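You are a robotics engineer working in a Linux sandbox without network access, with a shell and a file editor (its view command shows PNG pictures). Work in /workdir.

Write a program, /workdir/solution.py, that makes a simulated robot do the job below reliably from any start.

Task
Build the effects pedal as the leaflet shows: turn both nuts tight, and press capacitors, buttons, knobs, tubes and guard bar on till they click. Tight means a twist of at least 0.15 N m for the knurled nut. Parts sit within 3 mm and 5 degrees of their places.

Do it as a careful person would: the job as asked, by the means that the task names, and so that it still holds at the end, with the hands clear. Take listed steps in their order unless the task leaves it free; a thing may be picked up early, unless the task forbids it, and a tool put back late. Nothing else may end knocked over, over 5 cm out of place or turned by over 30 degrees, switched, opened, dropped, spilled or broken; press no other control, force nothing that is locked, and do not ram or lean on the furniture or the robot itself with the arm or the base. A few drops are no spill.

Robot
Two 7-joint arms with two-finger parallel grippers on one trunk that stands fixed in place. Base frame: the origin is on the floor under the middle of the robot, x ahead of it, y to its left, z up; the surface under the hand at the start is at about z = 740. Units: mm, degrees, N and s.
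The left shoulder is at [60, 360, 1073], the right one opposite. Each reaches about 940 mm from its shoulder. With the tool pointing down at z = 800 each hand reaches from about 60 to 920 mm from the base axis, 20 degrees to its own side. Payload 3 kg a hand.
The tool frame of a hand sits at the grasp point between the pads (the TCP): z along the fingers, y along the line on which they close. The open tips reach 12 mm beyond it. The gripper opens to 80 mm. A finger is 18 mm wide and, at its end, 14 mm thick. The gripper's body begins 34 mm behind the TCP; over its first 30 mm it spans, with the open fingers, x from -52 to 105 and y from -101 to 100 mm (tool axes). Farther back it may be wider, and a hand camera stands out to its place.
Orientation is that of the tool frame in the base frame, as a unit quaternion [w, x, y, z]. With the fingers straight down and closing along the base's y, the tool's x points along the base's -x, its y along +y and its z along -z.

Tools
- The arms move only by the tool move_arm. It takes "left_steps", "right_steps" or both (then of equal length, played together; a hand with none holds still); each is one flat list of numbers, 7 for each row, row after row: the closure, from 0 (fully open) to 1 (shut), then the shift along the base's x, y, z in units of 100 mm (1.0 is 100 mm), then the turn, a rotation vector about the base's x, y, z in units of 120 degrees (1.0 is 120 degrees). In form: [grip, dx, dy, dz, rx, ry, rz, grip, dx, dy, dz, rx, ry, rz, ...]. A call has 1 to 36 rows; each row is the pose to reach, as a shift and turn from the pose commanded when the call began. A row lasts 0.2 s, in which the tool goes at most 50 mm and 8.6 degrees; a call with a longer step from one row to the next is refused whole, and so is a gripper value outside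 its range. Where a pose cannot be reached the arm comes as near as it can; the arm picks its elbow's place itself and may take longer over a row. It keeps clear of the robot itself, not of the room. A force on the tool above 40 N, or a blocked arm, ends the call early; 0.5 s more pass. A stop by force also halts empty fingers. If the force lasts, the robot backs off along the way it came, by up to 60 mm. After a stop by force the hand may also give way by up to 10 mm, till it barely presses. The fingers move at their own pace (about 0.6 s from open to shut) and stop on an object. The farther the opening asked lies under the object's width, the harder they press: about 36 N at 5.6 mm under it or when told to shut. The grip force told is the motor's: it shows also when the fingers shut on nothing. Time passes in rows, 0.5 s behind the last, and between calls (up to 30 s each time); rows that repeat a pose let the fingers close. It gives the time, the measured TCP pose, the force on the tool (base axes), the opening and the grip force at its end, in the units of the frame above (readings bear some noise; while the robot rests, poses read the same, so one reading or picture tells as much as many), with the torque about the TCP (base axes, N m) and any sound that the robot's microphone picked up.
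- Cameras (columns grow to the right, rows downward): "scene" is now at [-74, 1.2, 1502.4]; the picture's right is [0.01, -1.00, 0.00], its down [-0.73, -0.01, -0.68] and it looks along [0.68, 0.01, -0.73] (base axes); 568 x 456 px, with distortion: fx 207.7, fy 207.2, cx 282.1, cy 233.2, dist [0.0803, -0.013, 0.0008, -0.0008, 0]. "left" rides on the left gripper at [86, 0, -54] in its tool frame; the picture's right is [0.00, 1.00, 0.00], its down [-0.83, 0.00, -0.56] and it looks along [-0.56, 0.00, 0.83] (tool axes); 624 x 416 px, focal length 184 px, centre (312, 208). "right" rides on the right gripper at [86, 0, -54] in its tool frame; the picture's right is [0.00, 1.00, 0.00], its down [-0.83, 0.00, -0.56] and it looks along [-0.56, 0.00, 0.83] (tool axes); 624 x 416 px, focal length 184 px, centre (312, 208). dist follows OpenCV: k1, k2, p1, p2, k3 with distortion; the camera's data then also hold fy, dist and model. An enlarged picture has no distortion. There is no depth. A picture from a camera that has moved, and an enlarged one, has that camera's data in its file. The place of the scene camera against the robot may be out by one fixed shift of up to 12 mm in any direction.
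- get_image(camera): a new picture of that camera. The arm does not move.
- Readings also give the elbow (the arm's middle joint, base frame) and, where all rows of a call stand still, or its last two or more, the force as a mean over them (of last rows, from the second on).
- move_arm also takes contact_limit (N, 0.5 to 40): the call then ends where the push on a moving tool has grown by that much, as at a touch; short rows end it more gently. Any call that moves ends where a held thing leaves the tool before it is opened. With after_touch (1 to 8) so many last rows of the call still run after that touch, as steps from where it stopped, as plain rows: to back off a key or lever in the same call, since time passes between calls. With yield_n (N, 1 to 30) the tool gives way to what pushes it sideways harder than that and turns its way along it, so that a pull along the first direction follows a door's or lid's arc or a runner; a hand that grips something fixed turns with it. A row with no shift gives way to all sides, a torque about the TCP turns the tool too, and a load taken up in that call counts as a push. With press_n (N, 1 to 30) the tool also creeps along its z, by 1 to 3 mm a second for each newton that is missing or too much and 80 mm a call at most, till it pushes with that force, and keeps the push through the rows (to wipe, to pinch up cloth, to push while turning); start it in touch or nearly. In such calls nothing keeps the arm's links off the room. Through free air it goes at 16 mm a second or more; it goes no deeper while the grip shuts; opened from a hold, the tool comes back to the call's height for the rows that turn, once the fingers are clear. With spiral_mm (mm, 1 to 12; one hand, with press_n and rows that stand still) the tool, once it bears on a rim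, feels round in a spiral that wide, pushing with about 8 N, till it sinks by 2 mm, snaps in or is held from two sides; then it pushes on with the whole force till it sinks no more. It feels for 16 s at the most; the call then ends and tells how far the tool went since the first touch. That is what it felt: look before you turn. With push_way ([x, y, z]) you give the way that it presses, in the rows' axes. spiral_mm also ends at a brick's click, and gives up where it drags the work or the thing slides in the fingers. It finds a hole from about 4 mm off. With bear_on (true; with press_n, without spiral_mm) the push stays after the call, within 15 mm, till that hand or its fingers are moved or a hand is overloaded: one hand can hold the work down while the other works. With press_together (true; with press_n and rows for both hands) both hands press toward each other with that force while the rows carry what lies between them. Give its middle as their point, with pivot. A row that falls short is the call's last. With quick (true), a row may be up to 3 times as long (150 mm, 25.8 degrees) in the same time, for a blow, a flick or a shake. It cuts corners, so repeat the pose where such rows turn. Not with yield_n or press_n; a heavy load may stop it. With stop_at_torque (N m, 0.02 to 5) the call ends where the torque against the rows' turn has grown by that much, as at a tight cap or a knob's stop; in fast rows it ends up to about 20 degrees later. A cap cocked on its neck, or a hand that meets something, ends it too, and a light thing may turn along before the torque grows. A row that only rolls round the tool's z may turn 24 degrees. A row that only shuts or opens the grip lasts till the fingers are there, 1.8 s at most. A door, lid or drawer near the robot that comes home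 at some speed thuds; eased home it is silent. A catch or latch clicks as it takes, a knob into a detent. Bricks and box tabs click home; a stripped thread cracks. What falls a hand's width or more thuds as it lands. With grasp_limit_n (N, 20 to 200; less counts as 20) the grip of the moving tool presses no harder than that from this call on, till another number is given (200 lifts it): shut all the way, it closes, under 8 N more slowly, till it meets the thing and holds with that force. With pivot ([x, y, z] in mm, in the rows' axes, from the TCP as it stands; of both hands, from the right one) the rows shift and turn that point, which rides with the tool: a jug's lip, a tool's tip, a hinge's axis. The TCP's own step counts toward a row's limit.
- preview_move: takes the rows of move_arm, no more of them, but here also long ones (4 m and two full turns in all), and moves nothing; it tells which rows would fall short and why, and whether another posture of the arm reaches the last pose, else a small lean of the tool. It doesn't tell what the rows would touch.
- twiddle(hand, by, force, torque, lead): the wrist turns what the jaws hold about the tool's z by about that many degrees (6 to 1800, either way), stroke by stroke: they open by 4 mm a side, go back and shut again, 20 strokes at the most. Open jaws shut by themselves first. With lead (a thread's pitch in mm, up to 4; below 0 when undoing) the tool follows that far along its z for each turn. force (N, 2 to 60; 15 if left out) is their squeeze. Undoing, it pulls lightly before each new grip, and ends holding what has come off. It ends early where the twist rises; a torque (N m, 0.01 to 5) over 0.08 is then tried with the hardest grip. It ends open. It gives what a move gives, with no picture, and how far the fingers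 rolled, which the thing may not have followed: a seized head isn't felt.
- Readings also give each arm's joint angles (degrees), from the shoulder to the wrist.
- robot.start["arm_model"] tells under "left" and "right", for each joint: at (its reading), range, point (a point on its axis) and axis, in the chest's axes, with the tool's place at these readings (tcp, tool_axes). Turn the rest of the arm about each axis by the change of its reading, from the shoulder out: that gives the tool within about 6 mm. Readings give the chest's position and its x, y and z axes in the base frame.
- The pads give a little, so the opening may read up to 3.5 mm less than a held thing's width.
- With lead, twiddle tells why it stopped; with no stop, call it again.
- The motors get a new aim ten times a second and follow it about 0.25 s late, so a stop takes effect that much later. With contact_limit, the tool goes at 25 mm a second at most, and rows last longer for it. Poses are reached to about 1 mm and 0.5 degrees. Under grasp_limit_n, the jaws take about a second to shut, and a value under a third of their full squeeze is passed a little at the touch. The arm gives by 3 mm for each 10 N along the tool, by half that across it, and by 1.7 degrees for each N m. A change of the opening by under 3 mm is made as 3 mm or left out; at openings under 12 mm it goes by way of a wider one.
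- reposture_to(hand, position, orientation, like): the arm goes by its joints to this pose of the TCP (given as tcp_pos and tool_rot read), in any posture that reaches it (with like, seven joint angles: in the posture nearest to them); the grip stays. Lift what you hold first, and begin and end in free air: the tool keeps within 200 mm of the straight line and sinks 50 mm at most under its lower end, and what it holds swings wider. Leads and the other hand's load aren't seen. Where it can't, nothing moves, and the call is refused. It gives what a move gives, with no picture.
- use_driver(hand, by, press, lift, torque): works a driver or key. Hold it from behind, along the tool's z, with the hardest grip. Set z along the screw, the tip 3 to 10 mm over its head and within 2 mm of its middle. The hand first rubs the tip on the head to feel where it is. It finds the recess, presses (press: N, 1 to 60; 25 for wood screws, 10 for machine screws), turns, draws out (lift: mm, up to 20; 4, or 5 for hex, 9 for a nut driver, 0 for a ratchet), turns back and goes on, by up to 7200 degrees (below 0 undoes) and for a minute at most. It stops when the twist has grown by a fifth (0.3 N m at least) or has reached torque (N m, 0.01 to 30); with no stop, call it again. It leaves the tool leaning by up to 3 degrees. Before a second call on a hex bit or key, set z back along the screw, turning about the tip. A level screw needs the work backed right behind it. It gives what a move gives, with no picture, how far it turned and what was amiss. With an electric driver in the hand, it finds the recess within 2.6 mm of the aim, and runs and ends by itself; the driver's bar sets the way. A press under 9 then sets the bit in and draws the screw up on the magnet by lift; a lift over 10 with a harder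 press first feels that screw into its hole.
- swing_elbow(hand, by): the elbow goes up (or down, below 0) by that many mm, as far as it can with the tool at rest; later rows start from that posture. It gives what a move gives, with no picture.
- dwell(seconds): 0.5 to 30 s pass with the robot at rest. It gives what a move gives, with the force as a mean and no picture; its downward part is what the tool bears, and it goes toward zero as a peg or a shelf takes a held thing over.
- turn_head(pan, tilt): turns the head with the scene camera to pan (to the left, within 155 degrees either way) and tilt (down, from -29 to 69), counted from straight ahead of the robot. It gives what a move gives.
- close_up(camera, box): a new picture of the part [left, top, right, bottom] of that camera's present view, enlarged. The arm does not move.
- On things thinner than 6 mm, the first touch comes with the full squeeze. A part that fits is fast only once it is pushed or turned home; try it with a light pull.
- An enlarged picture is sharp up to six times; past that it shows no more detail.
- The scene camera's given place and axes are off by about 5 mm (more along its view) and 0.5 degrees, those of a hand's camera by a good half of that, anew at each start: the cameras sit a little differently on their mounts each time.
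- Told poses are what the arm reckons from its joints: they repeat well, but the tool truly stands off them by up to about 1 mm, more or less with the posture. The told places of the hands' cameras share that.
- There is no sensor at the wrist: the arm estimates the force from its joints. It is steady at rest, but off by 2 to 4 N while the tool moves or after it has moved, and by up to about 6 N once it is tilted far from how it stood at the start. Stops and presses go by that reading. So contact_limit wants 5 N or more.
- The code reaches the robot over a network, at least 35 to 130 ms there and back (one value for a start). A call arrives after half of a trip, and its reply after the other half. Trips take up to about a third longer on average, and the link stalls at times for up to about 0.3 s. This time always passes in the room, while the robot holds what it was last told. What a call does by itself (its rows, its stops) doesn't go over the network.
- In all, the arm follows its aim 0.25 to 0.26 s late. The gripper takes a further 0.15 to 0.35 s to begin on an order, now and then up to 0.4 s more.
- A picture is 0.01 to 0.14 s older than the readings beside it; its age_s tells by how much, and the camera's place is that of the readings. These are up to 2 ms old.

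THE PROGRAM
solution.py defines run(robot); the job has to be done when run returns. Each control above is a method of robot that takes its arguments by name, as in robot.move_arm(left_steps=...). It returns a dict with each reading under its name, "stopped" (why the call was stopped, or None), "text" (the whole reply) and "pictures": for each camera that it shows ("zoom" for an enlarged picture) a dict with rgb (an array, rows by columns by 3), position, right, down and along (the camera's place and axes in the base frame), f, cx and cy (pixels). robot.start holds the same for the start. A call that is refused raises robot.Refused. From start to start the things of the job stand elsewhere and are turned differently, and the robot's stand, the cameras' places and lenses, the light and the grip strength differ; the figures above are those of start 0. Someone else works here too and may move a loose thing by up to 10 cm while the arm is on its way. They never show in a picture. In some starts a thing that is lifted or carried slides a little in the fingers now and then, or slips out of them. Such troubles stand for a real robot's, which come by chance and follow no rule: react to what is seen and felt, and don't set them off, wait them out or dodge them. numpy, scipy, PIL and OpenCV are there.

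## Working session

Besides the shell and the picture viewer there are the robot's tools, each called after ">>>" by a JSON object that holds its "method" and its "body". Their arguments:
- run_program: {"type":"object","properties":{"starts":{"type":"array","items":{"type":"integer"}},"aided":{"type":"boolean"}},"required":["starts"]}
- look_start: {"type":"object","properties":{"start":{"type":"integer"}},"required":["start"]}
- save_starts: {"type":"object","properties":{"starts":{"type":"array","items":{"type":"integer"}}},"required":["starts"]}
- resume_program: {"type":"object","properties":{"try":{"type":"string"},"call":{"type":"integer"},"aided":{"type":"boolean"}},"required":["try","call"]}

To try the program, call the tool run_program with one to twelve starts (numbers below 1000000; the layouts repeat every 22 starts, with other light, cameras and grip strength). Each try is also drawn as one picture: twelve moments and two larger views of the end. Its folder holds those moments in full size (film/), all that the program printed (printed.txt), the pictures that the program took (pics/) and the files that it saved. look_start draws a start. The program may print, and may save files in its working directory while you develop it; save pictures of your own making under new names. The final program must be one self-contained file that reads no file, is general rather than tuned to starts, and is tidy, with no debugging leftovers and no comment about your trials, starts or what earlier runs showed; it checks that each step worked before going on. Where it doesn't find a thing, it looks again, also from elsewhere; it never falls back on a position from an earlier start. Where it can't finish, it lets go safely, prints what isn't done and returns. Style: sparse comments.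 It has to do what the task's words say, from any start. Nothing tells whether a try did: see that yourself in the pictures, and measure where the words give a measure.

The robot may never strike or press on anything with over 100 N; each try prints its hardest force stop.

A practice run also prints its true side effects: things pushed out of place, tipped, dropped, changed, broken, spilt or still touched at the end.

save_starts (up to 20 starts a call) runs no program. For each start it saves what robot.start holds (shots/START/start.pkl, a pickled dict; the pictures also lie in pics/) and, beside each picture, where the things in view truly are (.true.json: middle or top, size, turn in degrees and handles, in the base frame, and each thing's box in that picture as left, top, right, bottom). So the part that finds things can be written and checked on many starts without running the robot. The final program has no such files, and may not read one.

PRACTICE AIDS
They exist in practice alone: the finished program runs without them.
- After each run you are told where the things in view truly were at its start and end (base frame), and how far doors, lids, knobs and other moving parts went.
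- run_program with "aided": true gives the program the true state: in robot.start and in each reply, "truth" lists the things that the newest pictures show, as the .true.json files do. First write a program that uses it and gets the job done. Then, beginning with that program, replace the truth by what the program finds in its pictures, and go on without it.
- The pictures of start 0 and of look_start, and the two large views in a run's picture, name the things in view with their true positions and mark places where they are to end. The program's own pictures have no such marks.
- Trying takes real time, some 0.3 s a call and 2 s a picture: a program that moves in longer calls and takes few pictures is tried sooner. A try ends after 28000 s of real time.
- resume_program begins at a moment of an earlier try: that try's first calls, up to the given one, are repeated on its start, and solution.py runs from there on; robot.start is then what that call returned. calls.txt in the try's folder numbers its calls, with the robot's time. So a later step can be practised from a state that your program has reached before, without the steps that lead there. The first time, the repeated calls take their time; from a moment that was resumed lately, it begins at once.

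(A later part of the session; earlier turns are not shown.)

```bash
cd /workdir && cat src/50_plans.py src/60_moves.py
```

```text
# ---------------------------------------------------------------- grasps and plans

HOVER = 42
AWKWARD = 14


class Grasp:
    """The tool's pose in a part's frame, the part's width between the pads, and which way is up in that frame.
    Tipped is how the tool leans when it lets go, if the part is to topple then."""

    def __init__(self, hold, width, cost, gaps=(10, 5), up=Z):
        self.hold, self.width, self.cost, self.gaps, self.up = hold, width, cost, gaps, up
        self.tipped, self.in_holes = None, False
        self.least = width - 4.5

    def way_out(self, tool):
        return -tool.axis if self.in_holes else rise(tool)


class Seat:
    """A part's place on its host. The part first meets the host at entry above that place, and is past every rim at play.
    It finds its way in from up to catch aside. The camera takes it for farther off in the hand than it is, by bias."""

    def __init__(self, kind, host, place, entry, play, catch=1.2, bias=0.7):
        self.kind, self.host, self.place = kind, host, Pose(place)
        self.entry, self.play, self.catch, self.bias = entry, play, catch, bias
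        self.snaps = kind not in (BOARD, TRANSFORMER, COVER, NUT)
        self.thing, self.done, self.tries = None, False, 0


def leaflet_steps():
    steps = [(BOARD, BASE, [(26, 0, 18.4)], 9, 2.7, 1.2, 0),
             (TRANSFORMER, BASE, [(-34, 0, 23.5)], 7, 2.7, 1.2, 0),
             (CAPACITOR, BOARD, [(14, 53 * s, 12) for s in SIDES], 5, 2.9, 0.6, 1.1),
             (COVER, BASE, [(0, 0, 6.3)], 62, 2.7, 1.2, 0),
             (NUT, BASE, [(*at, 52.8) for at in SWITCHES], 20, 8.5),
             (BUTTON, BASE, [(*at, 68.5) for at in SWITCHES], 7, 4),
             (CREAM_KNOB, BOARD, [(-19, 44, 40)], 11, 4.5),
             (YELLOW_KNOB, BOARD, [(-19, 0, 40)], 11, 4.5),
             (TEAL_KNOB, BOARD, [(-19, -44, 40)], 11, 4.5),
             (TUBE, BOARD, [(14, 24 * s, 42) for s in SIDES], 15, 4.5),
             (BAR, COVER, [(40, 0, 78)], 8, 4.2, 2.4, 0)]
    return [Seat(kind, host, place, *fit) for kind, host, places, *fit in steps for place in places]


def pad_reach(R, direction):
    """How far the pads stand out from the TCP in a direction."""
    P = finger_points(0)
    return float(((P[P[:, 2] > -8] * vec(1, 0, 1)) @ R.T @ direction).max())


def from_above(point, width, yaw, lean, cost, gaps=(10, 5)):
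    """A grasp from a part's top whose lowest pad corner is level with the point."""
    R = turn(Z, yaw) @ turn(Y, lean) @ DOWN
    return Grasp(Pose(vec(*point) + pad_reach(R, -Z) * Z, R), width, cost + abs(lean) / 10, gaps)


def from_side(kind, R, cost, offset=(0, 0, 0)):
    """A grasp of a round part that lies with its x down. One that is askew may turn the part square."""
    along, length, diameter = abs(R[2, 1]), 2 * kind.half + 3 * (kind is TUBE), 2 * kind.radius
    across = np.sqrt(1 - min(along, 1) ** 2)
    width = (diameter + 2 * PAD * along) / across if kind is TUBE and along < 0.9 else length * along + diameter * across
    grasp = Grasp(Pose(vec(*offset) + (kind.radius - 1.6 - pad_reach(R, X)) * X, R), width, cost, up=-X)
    if min(along, across) > 0.1:
        grasp.least = min(length, diameter) - 4.5
    return grasp


def by_rods(places, leans):
    """Grasps of the bar as it lies with its x down, at places given as y, z and yaw."""
    return [Grasp(Pose(vec(depth - pad_reach(R, X), y, z), R), 8, abs(lean) / 8 + (7 - depth) / 2, (16, 8), -X)
            for y, z, yaw in places for lean in leans for depth in (7, 4.5, 2.6)
            for R in [turn(X, yaw) @ SIDEWAYS @ turn(Y, lean)]]


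def through_holes(yaw, lean):
    """The cover, by the web between the holes for the tubes."""
    R = turn(Z, yaw) @ turn(Y, lean) @ DOWN
    grasp = Grasp(Pose(vec(40, 0, 40.5) - 6 * R[:, 2], R), 30, abs(lean) / 4, [4])
    grasp.in_holes = True
    return grasp


SIDEWAYS = np.array([-Z, Y, X]).T


def over_bar(lean, cost):
    R = turn(Y, lean) @ downward(90)
    return Grasp(Pose(19 * Z - 3 * R[:, 2], R), 8, cost, [14])


@cache
def taking_grasps(kind):
    """For the top of a part that the other hand holds out."""
    if kind is BAR:
        return seating_grasps(kind)[:3]
    return [from_above((0, 0, 1), 2 * kind.radius, 0, lean, 0) for lean in ([0] if kind is NUT else [0, 10, 20])]


@cache
def giving_grasps(kind):
    """For the lower half of a lying part."""
    if kind is BAR:
        return by_rods([(58 * s, -8, 0) for s in SIDES], (0, -12, 12))
    return [from_side(kind, R, lean / 8, (0, 0, -1 - pad_reach(R, Z)))
            for lean in (0, 12) for R in [SIDEWAYS @ turn(Y, -lean)]]


@cache
def seating_grasps(kind):
    leans = (0, -10, 10, -20, 20, -30, 30)
    if kind is BOARD:
        return [from_above((14, 0, 8.5), 70, yaw, lean, 0) for yaw in (0, 180) for lean in leans]
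    if kind is COVER:
        return [through_holes(180, lean) for lean in (0, -8, 8, -16, 16)]
    if kind is TRANSFORMER:
        return [from_above((0, 0, z), width, yaw, lean, z / 4) for width, yaw in ((30, 90), (40, 0))
                for z in (0, 3, 5) for lean in leans]
    if kind is BAR:
        return [over_bar(lean, abs(lean) / 10) for lean in leans]
    feet = {CAPACITOR: (7.5, 11), NUT: (1.6, 3), BUTTON: (2.5, 5), TUBE: [28]}.get(kind, (3, 6))
    return [from_above((0, 0, foot - kind.half), 2 * kind.radius, 0, lean, (foot - feet[0]) / 3)
            for foot in feet for lean in ([0] if kind is NUT else leans)]


@cache
def pressing_grasps(kind):
    """The shut fingertips on a part's top."""
    top = kind.points[:, 2].max() + 1.5
    return [from_above((0, 0, top), 0, 90, lean, 0, [0]) for lean in (0, -10, 10, -20, 20, -30, 30)]


@cache
def fetching_grasps(kind):
    """Every grasp that serves to carry a part elsewhere."""
    leans, offsets = (0, -12, 12, -24, 24, -34, 34, -44, 44), (0, -5, 5)
    if kind is TRANSFORMER:
        return [from_above(x * heading(yaw) + z * Z, width, yaw, lean, (z + 6 + abs(x)) / 3)
                for width, yaw in ((30, 90), (40, 0)) for z in (-6, 0, 4) for lean in leans for x in offsets]
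    if kind is COVER:
        return seating_grasps(kind) + [through_holes(0, lean) for lean in (0, -8, 8)]
    if kind is BAR:
        places = [(58 * s, -8, yaw) for s in SIDES for yaw in (0, 180)] + list(grid((0, -32, 32), [19], (90, 270)))
        upright = [over_bar(lean, 6 - abs(lean) / 10) for lean in (-42, -30, -18, 18, 30, 42)]
        for grasp in upright:
            grasp.tipped = turn(X, 30 * np.sign(grasp.hold.axis[0]))
        return upright + by_rods(places, leans)
    if not kind.round:
        return seating_grasps(kind)
    upright = [from_above((x, 0, foot - kind.half), 2 * kind.radius, 0, lean, (foot + abs(x)) / 3)
               for foot in (1.6, kind.half) for lean in leans for x in offsets]
    if kind is TUBE:
        sides = [(0, 0, offsets + (-12, 12)), (90, 3, [0])]
        sides += [(s * a, 2 + a / 15, (0, -7, 7)) for a in (15, 30, 45) for s in SIDES]
    else:
        sides = [(0, 0, offsets), (90, 1, offsets)] + [(a, 6 - abs(wrap(a - 45, 90)) / 10, [0]) for a in range(0, 180, 15) if a % 90]
    return upright + [from_side(kind, R, cost + abs(lean) / 10 + abs(x) / 3 + high / 2,
                                vec(-high, 0, x + 1.5) if kind is TUBE else turn(X, yaw) @ vec(-high, 0, x))
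                      for side, cost, xs in sides for yaw in (side, side + 180) for lean in leans
                      for x in xs for high in (0, 2.5) for R in [turn(X, yaw) @ SIDEWAYS @ turn(Y, lean)]]


@cache
def righting_grasps(kind):
    """For a part that stands on a wrong face. Taken well aslant, it can be toppled onto the next one."""
    if kind is TRANSFORMER:
        faces = [(turn(axis, a), yaw + b, height, width, 12) for axis, yaw, height, width in ((Y, 0, 15, 40), (X, 90, 20, 30))
                 for a in (-90, 90) for b in (0, 180)]
    else:
        faces = [(turn(X, 180), 0, kind.half, 2 * kind.radius, kind.radius)]
    grasps = []
    for up, yaw, height, width, thickness in faces:
        for lean in (44, 0, 20, -20):
            aside = max(0, 12 - thickness) * (lean > 40)
            grasp = from_above(aside * heading(yaw) + (max(-height, height - 22) + 1.6) * Z, width, yaw, lean, 8 * (lean < 40))
            grasp.hold, grasp.up = Pose(R=up.T) @ grasp.hold, up[2]
            grasp.tipped = turn(Y, -27) if lean > 40 else None
            grasps.append(grasp)
    return grasps


def upset(thing):
    z = thing.pose.axis[2]
    return z < -0.6 if thing.kind.round else thing.kind is TRANSFORMER and z < 0.6


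def alike(kind, pose):
    """The poses that a part of this kind can't be told from."""
    if kind.round and abs(pose.axis[2]) < 0.95:
        pose = Pose(pose.p, pose.R @ turn(Z, bearing(-pose.R[2])))
    step = 15 if kind.round else 180 if kind in (TRANSFORMER, BAR) else 360
    return [pose @ Pose(R=turn(Z, yaw)) for yaw in range(0, 360, step)]


def rise(tool):
    """The steepest way up between the pads."""
    return unit(Z - tool.R[:, 1] * tool.R[2, 1])


def room(bench, tool, opening, ignore=(), own=None):
    """By how much the hand is clearer of everything than it has to be, in mm."""
    fingers, body = tool @ finger_points(round(opening)), tool @ BODY
    return min(4 * (bench.over_floor(fingers).min() - 0.8), bench.clearance(fingers, (own, *ignore)).min() - 1.2,
               bench.over_floor(body).min() - 4, bench.clearance(body, ignore).min() - 4)


def finger_room(bench, tool):
    """The same for fingers that open or shut there."""
    return min(room(bench, tool, opening) for opening in (0, 27, 54, 80))


def access(bench, tool, grasp, gaps, ignore=(), own=None):
    """The cost and the opening of coming down to a grasp."""
    best = np.inf, None
    for k, gap in enumerate(gaps):
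        least = room(bench, tool, grasp.width + gap, ignore, own)
        for height, extra in ((0, 0), (8, gap), (20, gap), (HOVER, gap)):
            if least > 0:
                least = min(least, room(bench, tool.shifted(height * grasp.way_out(tool)), grasp.width + extra, ignore, own))
        if least > 0:
            best = min(best, (k + 3 * ramp(least, 3, 0), grasp.width + gap))
    return best


class Reach:
    """A way for an arm to have a part in a grasp."""

    def __init__(self, cost, arm, grasp, pose, opening=None):
        self.cost, self.arm, self.grasp, self.pose, self.opening = cost, arm, grasp, pose, opening
        self.tool = pose @ grasp.hold


def best_reach(bench, choices, poses, gaps=None, ignore=(), own=None):
    """The cheapest reach among (arm, grasp, further cost) choices and the part's poses, or None."""
    options = [Reach(cost + arm.strain(pose @ grasp.hold), arm, grasp, pose)
               for arm, grasp, cost in choices for pose in poses if pose.R[2] @ grasp.hold.axis < -0.6]
    best = None
    for option in sorted(options, key=lambda o: o.cost):
        if option.cost >= (best.cost if best else np.inf):
            break
        cost, option.opening = access(bench, option.tool, option.grasp, gaps or option.grasp.gaps, ignore, own)
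        option.cost += cost + option.arm.dread(option.tool)
        if own and np.isfinite(cost):
            eye = option.tool.shifted(HOVER * rise(option.tool)) @ EYE
            option.cost += 6 * bench.screened(option.pose @ own.kind.points, eye, [own])
        if option.cost < (best.cost if best else np.inf):
            best = option
    return best


class Planner:
    """Finds ways from where a part lies to one of some open seats."""

    def __init__(self, bench, arms, thing, seats):
        self.bench, self.arms, self.thing, self.seats = bench, arms, thing, seats
        self.kind, self.known = thing.kind, {}

    def seating(self, arm, grasp):
        if (arm, grasp) not in self.known:
            poses = [pose for seat in self.seats for pose in alike(self.kind, seat)]
            ignore = [self.thing] + self.bench.of(BOARD) * (self.kind is COVER)
            self.known[arm, grasp] = best_reach(self.bench, [(arm, grasp, grasp.cost)], poses, [4.4], ignore)
        return self.known[arm, grasp]

    def taking(self, arm):
        """The best grasp in which to take the part from the other hand, and its cost.
        Where none gets it to a seat, it can still be stood on the mat and picked anew."""
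        detour = np.inf if self.kind in (TUBE, BAR) else AWKWARD
        return min(((grasp, reach.cost if (reach := self.seating(arm, grasp)) else detour + grasp.cost)
                    for grasp in taking_grasps(self.kind)), key=lambda option: option[1])

    def lying(self, pose):
        return (self.kind.round or self.kind is BAR) and abs(pose.axis[2]) < 0.6

    def pick(self, pose):
        """The pick from which the part gets to a seat without being put down."""
        if self.kind is TRANSFORMER and pose.axis[2] < 0:
            pose = flipped(pose)
        if self.lying(pose):
            choices = [(giver, grasp, grasp.cost + self.taking(taker)[1])
                       for giver, taker in (self.arms, self.arms[::-1]) for grasp in giving_grasps(self.kind)]
        else:
            choices = [(arm, grasp, seating.cost) for arm in self.arms for grasp in seating_grasps(self.kind)
                       if (seating := self.seating(arm, grasp))]
        return best_reach(self.bench, choices, alike(self.kind, pose), own=self.thing)


def fetching(bench, arms, thing):
    grasps = (righting_grasps if upset(thing) else fetching_grasps)(thing.kind)
    choices = [(arm, grasp, grasp.cost) for arm in arms for grasp in grasps]
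    return best_reach(bench, choices, alike(thing.kind, thing.pose), own=thing)


def free_spots(bench, thing):
    """Points on bare mat with room for the thing, those that both arms reach well first."""
    bare = cv2.distanceTransform(np.pad(bench.bare, 1).astype(np.uint8), cv2.DIST_L2, 3)[1:-1, 1:-1] * CELL
    P, bare = bench.cells[::10, ::10].reshape(-1, 3), bare[::10, ::10].ravel()
    radius = thing.kind.size * (0.5 if thing.kind.big else 1)
    spare = np.minimum(bare - 0.6 * radius, bench.clearance(P + 8 * Z, [thing], 120) - radius)
    cost = np.hypot(0.7 * (P[:, 0] - 540), P[:, 1]) / 50 + 5 * ramp(spare, 35, 5)
    spots = []
    for k in np.argsort(cost):
        if spare[k] > 5 and all(norm(P[k] - p) > 40 for p in spots):
            spots.append(P[k])
    return spots


def putting(bench, arm, grasp, thing, onward=None):
    """Where the arm can put down a part that it has in a grasp; best where onward(pose) finds a cheap next pick."""
    kind, found, topples = thing.kind, [], grasp.tipped is not None
    held = grasp.tipped @ DOWN @ grasp.hold.R.T if topples else swing(grasp.up, Z)
    flat, height = resting(kind, held)
    lift = 1.5 - (np.vstack([kind.points, grasp.hold @ finger_points(round(grasp.width) + 8)]) @ held[2]).min()
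    for k, spot in enumerate(free_spots(bench, thing)[:25]):
        for yaw in range(0, 360, 45):
            rest = Pose(spot + height * Z, turn(Z, yaw) @ flat)
            there = Pose(spot + lift * Z, turn(Z, yaw) @ held) if topples else rest
            if bench.clearance(rest @ kind.points, [thing]).min() > 4:
                reach = best_reach(bench, [(arm, grasp, k / 3)], [there], [4 if grasp.in_holes else 6], [thing])
                following = reach and (onward(rest) if onward else reach)
                if following:
                    reach.cost += following.cost
                    found.append(reach)
        if len(found) > 5:
            break
    return min(found, key=lambda reach: reach.cost, default=None)


# ---------------------------------------------------------------- getting about

TABLE = 740


class Mover:
    """Takes the hands through free air."""

    def __init__(self, robot):
        self.rig = Rig(robot)
        self.arms = self.rig.arms
        self.bench = Bench(vec(600, 0, TABLE + TRAY))

    def leeway(self, arm, tool):
        """By how much the hand and its load would be clear of the bench and the other hand."""
        bench, other = self.bench, self.rig.other(arm)
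        opening = arm.width if arm.load else arm.opening
        P = tool @ np.vstack([BODY, finger_points(round(opening))])
        least = room(bench, tool, opening, [arm.load])
        if arm.load:
            load = tool @ arm.in_hand @ arm.load.kind.points
            least = min(least, bench.over_floor(load).min(), bench.clearance(load, [arm.load]).min())
            P = np.vstack([P, load])
        if norm(other.pose.p - tool.p) < 420:
            P = other.pose.inv @ P
            least = min(least, *(solid.distance(P).min() - 10 for solid in hand_solids(other.width) + wrist_solids()))
        return least

    def routes(self, arm, goal):
        start, level = arm.pose, self.bench.level
        yield [goal]
        for back in (0, 70, 150):
            for height in (0, 120, 170, 240):
                top = max(start.p[2], goal.p[2], level + height)
                a, b = (Pose((*pose.p[:2], top), pose.R) for pose in (start, goal))
                yield [a, b, goal] if not back else [a, a.shifted(-back * X), b.shifted(-back * X), b, goal]
                if back:
                    yield [a, arm.between(a, b, [0.5])[0].shifted(back * (X if a.p[0] + b.p[0] < 800 else -X)), b, goal]

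    def route(self, arm, goal):
        enough = min(14, self.leeway(arm, arm.pose) - 0.5, self.leeway(arm, goal) - 0.5)
        best = -np.inf, None
        for stops in self.routes(arm, goal):
            least, path = np.inf, arm.path(stops, 14)
            for pose in path:
                ends = min(norm(pose.p - arm.pose.p), norm(pose.p - goal.p))
                least = min(least, self.leeway(arm, pose) - max(enough, min(ends / 5, 14)),
                            (arm.slack(pose) + 5) / 5, (520 - arm.slack(pose)) / 5)
                if least <= best[0]:
                    break
            best = max(best, (least, stops), key=lambda option: option[0])
            if least >= 0:
                break
        if best[0] < 0: log('tight route', best[0], enough)  #DEV
        return best[1]

    def reached(self, arm, goal):
        if arm.move(*self.route(arm, goal), step=32 if arm.load else 45):
            return True
        if "force" in (self.rig.state["stopped"] or ""):
            raise Lost(f"the {arm.name} hand met something on its way")
        return norm(arm.pose.p - goal.p) < 30 and arm.move(goal, step=20)

    def free_fingers(self, arm):
        """Lifts an empty hand, its fingers still, till they have room to open or shut."""
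        opening, arm.opening = arm.opening, arm.width
        poses = [arm.pose.shifted(height * rise(arm.pose)) for height in range(0, 100, 15)]
        pose = next((pose for pose in poses if finger_room(self.bench, pose) > 3), poses[0])
        if pose is not poses[0]:
            arm.move(pose, step=15)
        arm.opening = opening

    def travel(self, arm, goal):
        if not arm.load and abs(arm.opening - arm.width) > 3:
            self.free_fingers(arm)
        if self.reached(arm, goal):
            return
        if abs(arm.wound) > 150:
            arm.move(arm.pose @ Pose(R=turn(Z, 25 * np.sign(arm.wound))))
        if arm.twisted:
            self.park(arm)
        if self.reached(arm, goal):
            return
        arm.failures.append(goal)
        raise Trouble(f"the {arm.name} arm did not get to its place")

    def park(self, arm):
        if not arm.parked:
            goal = Pose((550, arm.side * 560, self.bench.level + 220), downward(0))
            arm.move(*self.route(arm, goal))
            if arm.twisted and norm(arm.pose.p - goal.p) < 150:
                arm.untwist()
                arm.move(goal)
            arm.parked = norm(arm.pose.p - goal.p) < 50

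    def go(self, arm, goal):
        self.park(self.rig.other(arm))
        self.travel(arm, goal)

    def vantage(self, points, distance, sides=None, own=(), arms=None):
        """An arm and a pose from which its camera sees the points well; from one of some sides, if they are given."""
        centre, options = points.mean(0), []
        for arm in arms or self.arms:
            for side in range(0, 360, 20):
                off = min((abs(wrap(side - wanted)) for wanted in sides), default=0) if sides else 0
                for slope, scale in grid((42, 55, 70), (1, 1.25, 1.6)):
                    eye = centre + scale * distance * turn(heading(side - 90), slope) @ heading(side)
                    for lean in (0, 15):
                        R = turn(heading(side + 90), lean) @ downward(side + 180)
                        tool = Pose(eye - R @ EYE, R)
                        cost = (arm.strain(tool) + off / 12 + 4 * (scale - 1) + abs(slope - (45 if sides else 58)) / 14
                                + 1.5 * arm.parked + norm(tool.p - arm.pose.p) / 400 + lean / 15)
                        options.append((cost, arm, tool, eye))
        best = np.inf, None, None
        for cost, arm, tool, eye in sorted(options, key=lambda option: option[0]):
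            if cost >= best[0]:
                break
            if not arm.load and finger_room(self.bench, tool) > 12:
                cost += 12 * self.bench.screened(points, eye, own) + 2 * arm.dread(tool)
                best = min(best, (cost, arm, tool), key=lambda option: option[0])
        if not best[1]:
            raise Trouble("no place to look from")
        return best[1:]

    def view(self, points, distance, margin, sides=None, own=(), arms=None):
        arm, tool = self.vantage(points, distance, sides, own, arms)
        arm.opening = 80
        self.go(arm, tool)
        return arm.look(points, margin)
```

```bash
cd /workdir && cat src/65_watch.py; cat ed.py; cat sl.sh; cat dev/tu3.py
```

```text
# ---------------------------------------------------------------- keeping track

# Places for the hands to look from: ahead of the pedal, to its side, above it, and their yaw.
STATIONS = ((-65, 170, 310, 0), (90, 230, 260, 0), (-150, 60, 290, -20), (20, 330, 280, -50))


class Watcher(Mover):
    """Keeps the picture of the bench up to date."""

    def __init__(self, robot):
        super().__init__(robot)
        self.seats = leaflet_steps()
        self.base = None

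    @property
    def pedal(self):
        return [self.base] + [seat.thing for seat in self.seats if seat.thing]

    @property
    def outline(self):
        return np.concatenate([thing.points for thing in self.pedal])

    def member(self, kind):
        return next(thing for thing in self.pedal if thing.kind is kind)

    def place(self, seat):
        return self.member(seat.host).pose @ seat.place

    def pedal_model(self, shown=None):
        """The whole pedal in the frame of its base; with the edges of just one part, if that is given."""
        members = [(thing, self.base.pose.inv @ thing.pose) for thing in self.pedal]
        return Model([Placed(solid, pose) for thing, pose in members for solid in thing.kind.opaque],
                     lambda eye: [moved(np.concatenate(thing.kind.edges(pose.inv @ eye)), pose)
                                  for thing, pose in members if shown in (None, thing)])

    def move_pedal(self, pose):
        for thing in self.pedal[1:]:
            thing.pose = pose @ (self.base.pose.inv @ thing.pose)
        self.base.pose = pose

    def look_at_pedal(self, arm):
        picture = arm.look(self.outline, 4)
        if arm.load:
            picture.blinds.append((arm.pose @ arm.in_hand, arm.load.kind.solids))
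        return picture

    def sight_pedal(self, pictures, radius=6):
        """Takes the pedal's place from pictures; tells whether they show it."""
        model, step, swivel = self.pedal_model(), 2 if radius < 20 else 4, min(radius, 42)
        pose = Pose((*self.base.pose.p[:2], self.bench.level), turn(Z, bearing(self.base.pose.R[:, 0])))
        poses = [pose.nudged(vec(0, 0, 0, 0, 0, yaw)) for yaw in np.arange(-swivel, swivel + 1, 1.5 * step)]
        starts = [pose, sweep(model, poses, pictures, level_shifts(radius, step), step)[0]]
        fit = max((Fit(model, start, pictures, (4, 4, 0.3, 0.1, 0.1, 3), (1.5 * step, 2, 1.2, 0.8, 0.6)) for start in starts),
                  key=lambda f: f.quality)
        log('pedal', [p.id for p in pictures], fit.quality, fit.seen, self.base.pose.gap(fit.pose), 'z', fit.pose.p[2] - self.bench.level)  #DEV
        if fit.quality > 0.4:
            self.move_pedal(fit.pose)
        return fit.quality > 0.4 or radius < 18 and self.sight_pedal(pictures, 18)

    def relocate_pedal(self):
        for sides, radius in ((None, 18), (None, 130), ([90, 270], 130)):
            if self.sight_pedal([self.view(self.outline, 200 + radius, radius, sides, self.pedal)], radius):
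                return
        raise Trouble("the pedal is nowhere to be seen")

    def sight_member(self, thing, pictures, spread):
        """Where one part of the pedal shows, given the place of the rest."""
        model, relative = self.pedal_model(thing), self.base.pose.inv @ thing.pose
        own = Model([Placed(solid, relative.inv) for solid in model.opaque],
                    lambda eye: [moved(e, relative.inv) for e in model.edges(relative @ eye)])
        fit = Fit(own, thing.pose, pictures, spread, (2.5, 1.5, 0.9, 0.6) if spread[2] > 1 else (1.2, 0.8, 0.6))
        log('member', thing.kind.name, fit.quality, fit.seen, thing.pose.gap(fit.pose))  #DEV
        return fit

    def sight_load(self, arm):
        """Takes the load's place between the pads from a picture; it may have slid down or swung."""
        kind, tool = arm.load.kind, arm.pose
        if kind is BAR and abs(arm.in_hand.R[0, 1]) > 0.9 and abs(arm.in_hand.R[2, 2]) > 0.6:
            return  # seen end-on, it tells nothing
        model, expected = kind.untoned if kind.size < 75 else kind, tool @ arm.in_hand
        picture = arm.look(expected @ kind.points, 8)

        def fitted(pose, swivel):
            spread = (3, 3, 3, 4, 4, 4) if kind.big else (1, 0.4, 1, 0.3, swivel, 0.3)
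            return Fit(model, tool.inv @ pose, [picture], spread, (2, 1.2, 0.8, 0.5), held=True)

        fit = fitted(expected, 0.5)
        log('load', picture.id, kind.name, fit.quality, fit.seen, arm.in_hand.gap(aligned(kind, fit.pose, arm.in_hand)), true_of(kind.name, (tool @ fit.pose).p))  #DEV
        if fit.quality < 0.75:
            swung = [Pose(tool.p, turn(tool.R[:, 1], a)) @ Pose(-tool.p) @ expected for a in (0, -6, 6, -12, 12, -20, 20, -30, 30)]
            slides = grid(np.arange(0, 10, 1.2), (-1.5, 0, 1.5)) @ vec(-rise(tool), np.cross(rise(tool), tool.R[:, 1]))
            slid = max((fitted(pose, 2) for pose in sweep(model, swung, [picture], slides, 1.6)[:3]), key=lambda f: f.quality)
            if slid.quality > max(fit.quality + 0.2, 0.7):
                fit = slid
                log('SLID', fit.quality, fit.seen, arm.in_hand.gap(aligned(kind, fit.pose, arm.in_hand)), true_of(kind.name, (tool @ fit.pose).p))  #DEV
        if fit.quality > 0.55:
            arm.in_hand = aligned(kind, fit.pose, arm.in_hand)

    def set_camera(self, arm):
        """Learns how the camera sits on the hand from where it shows the open pads."""
        picture = arm.look(arm.pose @ grid((-9, 9), (-55, 55), (-7, 12)), 4)
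        picture.blinds, model, steps = (), pad_model(arm.width), np.arange(-8, 8.1, 1.25)
        start = sweep(model, [picture.tool], [picture], grid(steps, steps, steps), 1.25)[0]
        fit = Fit(model, start, [picture], (4, 4, 4, 0.2, 0.2, 0.2), (1.5, 1, 0.6, 0.5))
        log('pads', arm.name, fit.quality, picture.tool.gap(fit.pose))  #DEV
        if fit.quality > 0.75:
            arm.mount.pose = fit.pose.inv @ picture.camera
        return fit.quality > 0.75

    def level_camera(self, arm):
        """Turns the camera about the pads till the base lies level; gives the base's pose."""
        tools = [Pose(self.base.pose.p + vec(-back, arm.side * aside, 200) - R @ EYE, R)
                 for back, aside, lean, yaw in grid((55, 90, 130), (0, 50), (0, -15), (0, -25, -50))
                 for R in [turn(Z, yaw * arm.side) @ turn(Y, lean) @ DOWN]]
        tools.sort(key=lambda tool: arm.strain(tool) + angle(tool @ EYE - self.base.pose.p, Z) / 10)
        for tool in tools[:9:4]:
            self.go(arm, tool)
            if self.set_camera(arm):
                break
        picture = arm.look(self.base.points, 18)
        start = locate(BASE, self.base.pose.p, [picture], self.bench, 20).pose
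        fit = Fit(BASE, start, [picture], (5, 5, 5, 1.5, 1.5, 2), (4, 3, 2, 1.2, 0.8, 0.6))
        if fit.quality < 0.4:
            raise Lost("the base is not where it seemed to be")
        tool = picture.tool.p
        level = Pose(tool, swing(fit.pose.axis, Z)) @ Pose(-tool)
        arm.mount.pose = picture.tool.inv @ level @ picture.camera
        log('level', arm.name, fit.quality, (level @ fit.pose).p, rotvec(level.R))  #DEV
        return level @ fit.pose

    def find_base(self):
        for x, y in ((480, 200), (620, 180), (380, 260), (560, 330)):
            found = []
            for arm in self.arms:
                self.travel(arm, Pose((x, arm.side * y, self.bench.level + 330), downward(0)))
            for arm in self.arms:
                picture = arm.look(grid((x - 110, x + 360), (-220, 220), [self.bench.level]))
                if not arm.mount.cast.any():
                    arm.mount.cast = mat_tint(picture, self.bench.cells[::6, ::6].reshape(-1, 3))
                found += View([picture], self.bench).sightings(BASE, 4)
            log('find', [(round(t.score, 2), t.pose.p.round()) for t in found])  #DEV
            if found and best(found).score > 0.4:
                return best(found)
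        raise Trouble("the pedal's base is nowhere to be seen")

    def set_up(self):
        """Finds the pedal's base, learns the cameras from it, and maps the bench around it."""
        self.base = self.find_base()
        self.bench.things = [self.base]
        poses = [self.level_camera(arm) for arm in self.arms]
        self.base.pose = poses[0].toward(poses[1], 0.5)
        self.bench = bench = Bench(self.base.pose.p.copy())
        bench.things, tiles, wide = [self.base], [], []
        for arm, pictures in self.overview(*STATIONS[0]):
            tiles.append(pictures)
            wide.append(arm.look(arm.pose @ grid([0], (-900, 900), [0])))
            arm.mount.cast = mat_tint(wide[-1], bench.middle + grid(range(-130, 131, 10), range(-250, 251, 10), [0]))
        bench.things.append(find_leaflet(bench, wide))
        find_mat(bench, [View(pictures, bench, 0) for pictures in tiles])
        views = [View(pictures, bench) for pictures in tiles]
        wanted = {STAND: 1} | Counter(seat.kind for seat in self.seats if seat.kind is not BAR)
        take_stock(bench, views, wanted)
        bench.things += find_holders(bench, views)
        self.search(wanted, wanted, STATIONS[1:])

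    def overview(self, ahead, aside, height, yaw):
        """Each arm with its pictures of its half of the bench."""
        x, y, z = middle = self.bench.middle
        for arm in self.arms:
            tool = Pose((np.clip(x + ahead, 330, 780), y + arm.side * aside, z + height), downward(yaw * arm.side))
            if np.isfinite(arm.strain(tool)):
                arm.opening = 80
                self.go(arm, tool)
                yield arm, [arm.look(middle + grid(xs, arm.side * vec(*ys), [0]))
                            for xs in ((-240, -5), (-35, 215)) for ys in ((-60, 180), (150, 400))]

    def rounds(self, stations):
        """Views of the bench from one place after another; in between, views on and around the pedal."""
        for k, station in enumerate(stations):
            yield [View(pictures, self.bench) for _, pictures in self.overview(*station)]
            for side in (180, 90, 270, 0) if k == 1 else ():
                pictures = [self.view(self.outline, 210, 45, [side], self.pedal)]
                top = [thing for thing in self.pedal if thing.kind.deck][-1]
                yield [View(pictures, self.bench), View(pictures, self.bench, on=top)]

    def search(self, wanted, needed, stations):
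        """Looks for the wanted things till those of the needed kinds are all found."""
        rounds = self.rounds(stations)
        log('stock', *[f'{t.kind.name[:5]} {t.score:.2f} {t.pose.p.round()}' for t in self.bench.things if not t.fixed])  #DEV
        while any(sum(thing.sure for thing in self.bench.of(kind)) < wanted[kind] for kind in needed):
            views = next(rounds, None)
            if views is None:
                return self.bench.mistakes.clear()
            take_stock(self.bench, views, wanted)
            log('stock', *[f'{t.kind.name[:5]} {t.score:.2f} {t.pose.p.round()}' for t in self.bench.things if not t.fixed])  #DEV

    def survey(self, needed):
        """Finds the pedal and the loose parts afresh, above all those of one kind."""
        self.relocate_pedal()
        wanted = {STAND: 1} | Counter(seat.kind for seat in self.seats)
        doubted = [Thing(BAR, bar.pose, SURE) for bar in self.bench.of(BAR) if not bar.fixed and needed is not BAR]
        self.bench.things = [thing for thing in self.bench.things if thing.fixed] + doubted
        self.search(wanted, [needed], STATIONS)

    def landmark(self, thing):
        """What shows best where a thing is: for the bar its stand, as long as it is in there."""
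        stands = self.bench.of(STAND) if thing.kind is BAR and thing.pose.axis[2] > 0.9 else []
        return next((stand for stand in stands if norm(stood(stand).p - thing.pose.p) < 12), thing)

    def blinded(self, picture, own):
        """The picture, less what other things hide."""
        picture.blinds = [*picture.blinds, *((t.pose, t.kind.opaque) for t in self.bench.things
                                             if t.kind.big and t not in own and t.kind.edges)]
        return picture

    def update(self, thing, pictures, radius=8):
        """Takes a thing's place from close pictures; tells whether they show it."""
        shown = self.landmark(thing)
        pictures = [self.blinded(picture, [thing, shown]) for picture in pictures]
        seen = refine(shown, pictures, self.bench, radius)
        log('see', thing.kind.name, [p.id for p in pictures], seen.score, seen.pose.p, shown.pose.gap(aligned(seen.kind, seen.pose, shown.pose)), 'tilt', angle(seen.pose.axis, Z), true_of(thing.kind.name, seen.pose.p))  #DEV
        rivals = (BUTTON, CREAM_KNOB) if thing.kind is NUT and not thing.inspected else ()
        if seen.score < FAINT or any(refine(Thing(kind, seen.pose), pictures, self.bench).score > max(seen.score, 0.68)
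                                     for kind in rivals):
            return False
        shown.pose = aligned(shown.kind, seen.pose, shown.pose)
        if shown is not thing:
            thing.pose = aligned(BAR, stood(shown), thing.pose)
        return True

    def inspect(self, thing):
        """Makes sure of a thing from close by: where it lies, which end is its top, and what lies next to it."""
        kind, bench = thing.kind, self.bench
        own = [thing, self.landmark(thing)]
        ends = [bearing(s * thing.pose.axis) + a for s in SIDES for a in (-25, 25)]
        plain = kind.round and kind not in (TUBE, NUT)
        sides = ends if plain and abs(thing.pose.axis[2]) < 0.6 else None
        distance, thing.inspected = 130 + 0.9 * kind.size, False
        pictures = [self.view(thing.points, distance, 14 if kind.big else 32, sides, own)]
        found = self.update(thing, pictures, 10)
        marks = top_marks(thing, pictures[0]) if plain else 1
        tilted = not lies_flat(thing, bench, 8 if kind.big else 3)
        if found and (abs(marks) < 0.5 or (tilted or kind is BAR) and own[1] is thing):
            first = bearing(pictures[0].camera.p - thing.pose.p)
            ends = [bearing(s * thing.pose.axis) + a for s in SIDES for a in (-30, 0, 30)]
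            sides = [side for side in ends if abs(wrap(side - first)) > 40] if abs(marks) < 0.5 else [first - 80, first + 80]
            pictures.append(self.view(thing.points, distance, 25, sides, own))
            found = self.update(thing, pictures)
            marks = sum(top_marks(thing, picture) for picture in pictures) if plain else 1
        if not found:
            bench.mistakes.append((kind, thing.pose.p))
            raise Lost(f"the {kind.name} is not where it was seen")
        log('marks', marks)  #DEV
        if marks < 0 or kind in (NUT, TRANSFORMER) and thing.pose.axis[2] < 0:
            thing.pose = flipped(thing.pose)
        for other in bench.things:
            if other not in own and not other.fixed and other.kind is not BAR and other.distance(thing.points).min() < 45:
                fit = Fit(other.kind, other.pose, pictures[:1], (2, 2, 0.5, 2, 2, 3), (2.5, 1.5, 1))
                if fit.quality > 0.55 and fit.seen > 0.4:
                    other.pose = fit.pose
        thing.inspected = True
def sub(f,a,b):
    f='/workdir/src/'+[x for x in __import__('os').listdir('/workdir/src') if x.startswith(f)][0]
    s=open(f).read(); assert s.count(a)==1,(f,a,s.count(a)); open(f,'w').write(s.replace(a,b))
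def between(f,a,b,new):
    f='/workdir/src/'+[x for x in __import__('os').listdir('/workdir/src') if x.startswith(f)][0]
    s=open(f).read(); assert s.count(a)==1,(f,a,s.count(a)); i=s.index(a); j=s.index(b,i+len(a)) if b else len(s); open(f,'w').write(s[:i]+new+s[j:])
#!/bin/bash
# run start from to
sed -n "$3,$4p" /workdir/runs/$1_start$2/log.txt | grep -av "^stock" | sed -E 's/stopped in row ([0-9]+) \(\w+ hand\): the force on the tool changed.*/STOP/; s/; the commanded pose.*//; s/ \(the readings.*//; s/ +/ /g; s/, /,/g; s/.contact_limit.: 7/cl/' | cut -c1-${5:-170}
from lib import *
data=pickle.load(open('/tmp/tubes.pkl','rb'))
def feats(pose,p):
    out=unit((pose.inv@p.camera.p)*vec(1,1,0))
    def patch(r,z0,z1):
        zs=np.arange(z0,z1+.01,0.5)
        P=pose@vec(*[r*turn(Z,a)@out+z*Z for z in zs for a in range(-48,49,3)])
        return p.light(P).reshape(len(zs),-1)
    f=[]
    def along(L): return abs(L[3:]-L[:-3]).mean()
    def pins(L):
        m=L.mean(0); m=(m-m.mean())*np.hanning(len(m)); return abs(m@np.exp(1j*np.radians(np.arange(-48,49,3))*9))/8
    foot,top=patch(6.2,-25,-17),patch(7.5,17,25)
    f=[top.mean()-patch(6.4,-22.5,-19.5).mean(), along(foot)-along(top), pins(patch(5.8,-18,-15))-pins(patch(5.8,15,18)), pins(patch(5.8,-26.5,-24))-pins(patch(5.8,24,26.5)),
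       patch(6,-18,-15).mean()+patch(6,-26.5,-24).mean()-2*patch(6.4,-22,-20).mean()]
    return f
F=[];cache_={}
for d in data:
    if d['run'] not in cache_: cache_={d['run']:load(d['run'])}
    p=cache_[d['run']][d['i']]; a,b=(Pose(*x) for x in d['poses'])
    side=abs(unit(p.camera.p-a.p)@a.axis)
    F.append([d['insp'],side,d['q'][0]-d['q'][1],*(np.array(feats(a,p))-feats(b,p))])
F=np.array(F); np.save('/tmp/F.npy',F)
for name,sel in (('insp',F[:,0]==1),('hover',F[:,0]==0),('side',F[:,1]<0.4)):
    G=F[sel,2:]; print(name,sel.sum(),'mean',G.mean(0),'sd',G.std(0),'wrong',(G<0).sum(0))
from scipy.optimize import minimize
G=F[:,2:]; s=np.sqrt((G**2).mean(0))
w=minimize(lambda w:np.logaddexp(0,-G/s@w).sum()+0.5*w@w,np.zeros(G.shape[1])).x/s
print('w',w); m=G@w
for k in (1,0): print(np.sort(m[F[:,0]==k])[:12], np.median(m[F[:,0]==k]))
G=F[:,[2,3,4,7]]; s=np.sqrt((G**2).mean(0))
w=minimize(lambda w:np.logaddexp(0,-G/s@w).sum()+0.5*w@w,np.zeros(G.shape[1])).x/s
print('w',w); m=G@vec(6,1,2,0.8)
for k in (1,0): print(np.sort(m[F[:,0]==k])[:12], np.median(m[F[:,0]==k]))
print(np.sort(m[F[:,1]<0.45])[:10])
```

```bash
cd /workdir && grep -an "PLAN guard" runs/021_start32/log.txt; grep -an "guard" runs/021_start32/log.txt | grep -av stock | head -60 | cut -c1-220
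```

```text
936:PLAN guard bar [ 775.7 -156.3  755.4] ('right', 8.8, 24) t 1533.8
985:PLAN guard bar [670.2 -84.4 756.2] ('right', 2.6, 24) t 1633.1
193:see guard bar [46] 0.87 [ 841.  -139.4  749.8] [ 1.9  1.8 -0.1  0.   0.1 -0. ] tilt 0.17 TRUE d [-1.  -0.6 33.2] tilt 0 yaw -90.0
195:CARRY guard bar ('right', 3.2, 22, 42) to [ 774.6 -159.3  767.5]
197:see guard bar [47] 0.85 [ 839.5 -139.4  749.8] [-1.5 -0.1  0.   0.2 -0.  -0.3] tilt 0.19 TRUE d [ 0.5 -0.6 33.2] tilt 0 yaw -90.0
203:pick guard bar right short -0.68 [-0.6 -0.3  0.4 -0.2 -0.   0.1]
932:see guard bar [140] 1.04 [ 775.2 -155.5  754.4] [ 0.8  3.2  0.1  0.3 -2.  -1.9] tilt 90.34 TRUE d [-0.2  8.5 -0.4] tilt 92 yaw 179.0
934:see guard bar [140, 141] 0.97 [ 775.7 -156.3  755.4] [ 0.5 -0.8  1.1 -1.4  1.5  1.1] tilt 88.94 TRUE d [-0.7  9.3 -1.4] tilt 92 yaw 179.0
936:PLAN guard bar [ 775.7 -156.3  755.4] ('right', 8.8, 24) t 1533.8
938:see guard bar [142] 0.64 [ 774.9 -155.5  755.3] [-0.8  0.8 -0.1  1.1  0.4  0. ] tilt 90.05 TRUE d [ 0.1  8.5 -1.3] tilt 92 yaw 179.0
944:pick guard bar right short -0.01 [-0.5 -0.   0.  -0.5 -0.   0. ]
950:load 143 guard bar 0.29 0.77 [-1.8  0.5  1.5  0.3  1.  -0.2] TRUE d [  3.5   1.6 -18.8] tilt 58 yaw -10.0
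962:TROUBLE the fingers shut at 0 mm on the guard bar
965:load 145 guard bar 0.25 0.71 [ 0.3  0.3  0.1 -0.7 -0.5 -0.5] TRUE d [  3.6 -10.  -20.7] tilt 98 yaw 3.0
981:see guard bar [155] 1.05 [671.  -84.  754.6] [ 1.8  0.2 -0.2  0.3 -0.7 -1.3] tilt 89.7 TRUE d [-1.  -8.  -0.6] tilt 92 yaw 0.0
983:see guard bar [155, 156] 0.92 [670.2 -84.4 756.2] [-0.8 -0.4  1.5 -0.9  0.5 -0.3] tilt 90.62 TRUE d [-0.2 -7.6 -2.2] tilt 92 yaw 0.0
985:PLAN guard bar [670.2 -84.4 756.2] ('right', 2.6, 24) t 1633.1
987:see guard bar [157] 0.91 [670.3 -84.1 756.2] [0.  0.3 0.1 0.7 0.1 0.4] tilt 89.95 TRUE d [-0.3 -7.9 -2.2] tilt 92 yaw 0.0
993:pick guard bar right short 0.29 [-0.   0.1 -0.3  0.  -0.5 -0.1]
998:load 158 guard bar 0.8 0.73 [-0.2 -0.3  0.7  0.5  0.9  0.6] TRUE d [-0.5 -5.4 -5.9] tilt 57 yaw 0.0
1022:lower guard bar [ 0.6 -0.2  7.6] False aim [0. 0.]
1028:lower guard bar [-0.2  0.3  7.7] False aim [-0.6  0.2]
1034:lower guard bar [-0.7 -1.   7.7] False aim [-1.  -0.4]
1040:lower guard bar [0.6 1.8 7.5] False aim [-0.2  1.8]
1046:lower guard bar [-0.3  0.9  2. ] False aim [-2.  1.]
1077:lower guard bar [ 0.8 -1.2 -2.7] False aim [0. 0.]
1080:TROUBLE the guard bar does not go into its place
```

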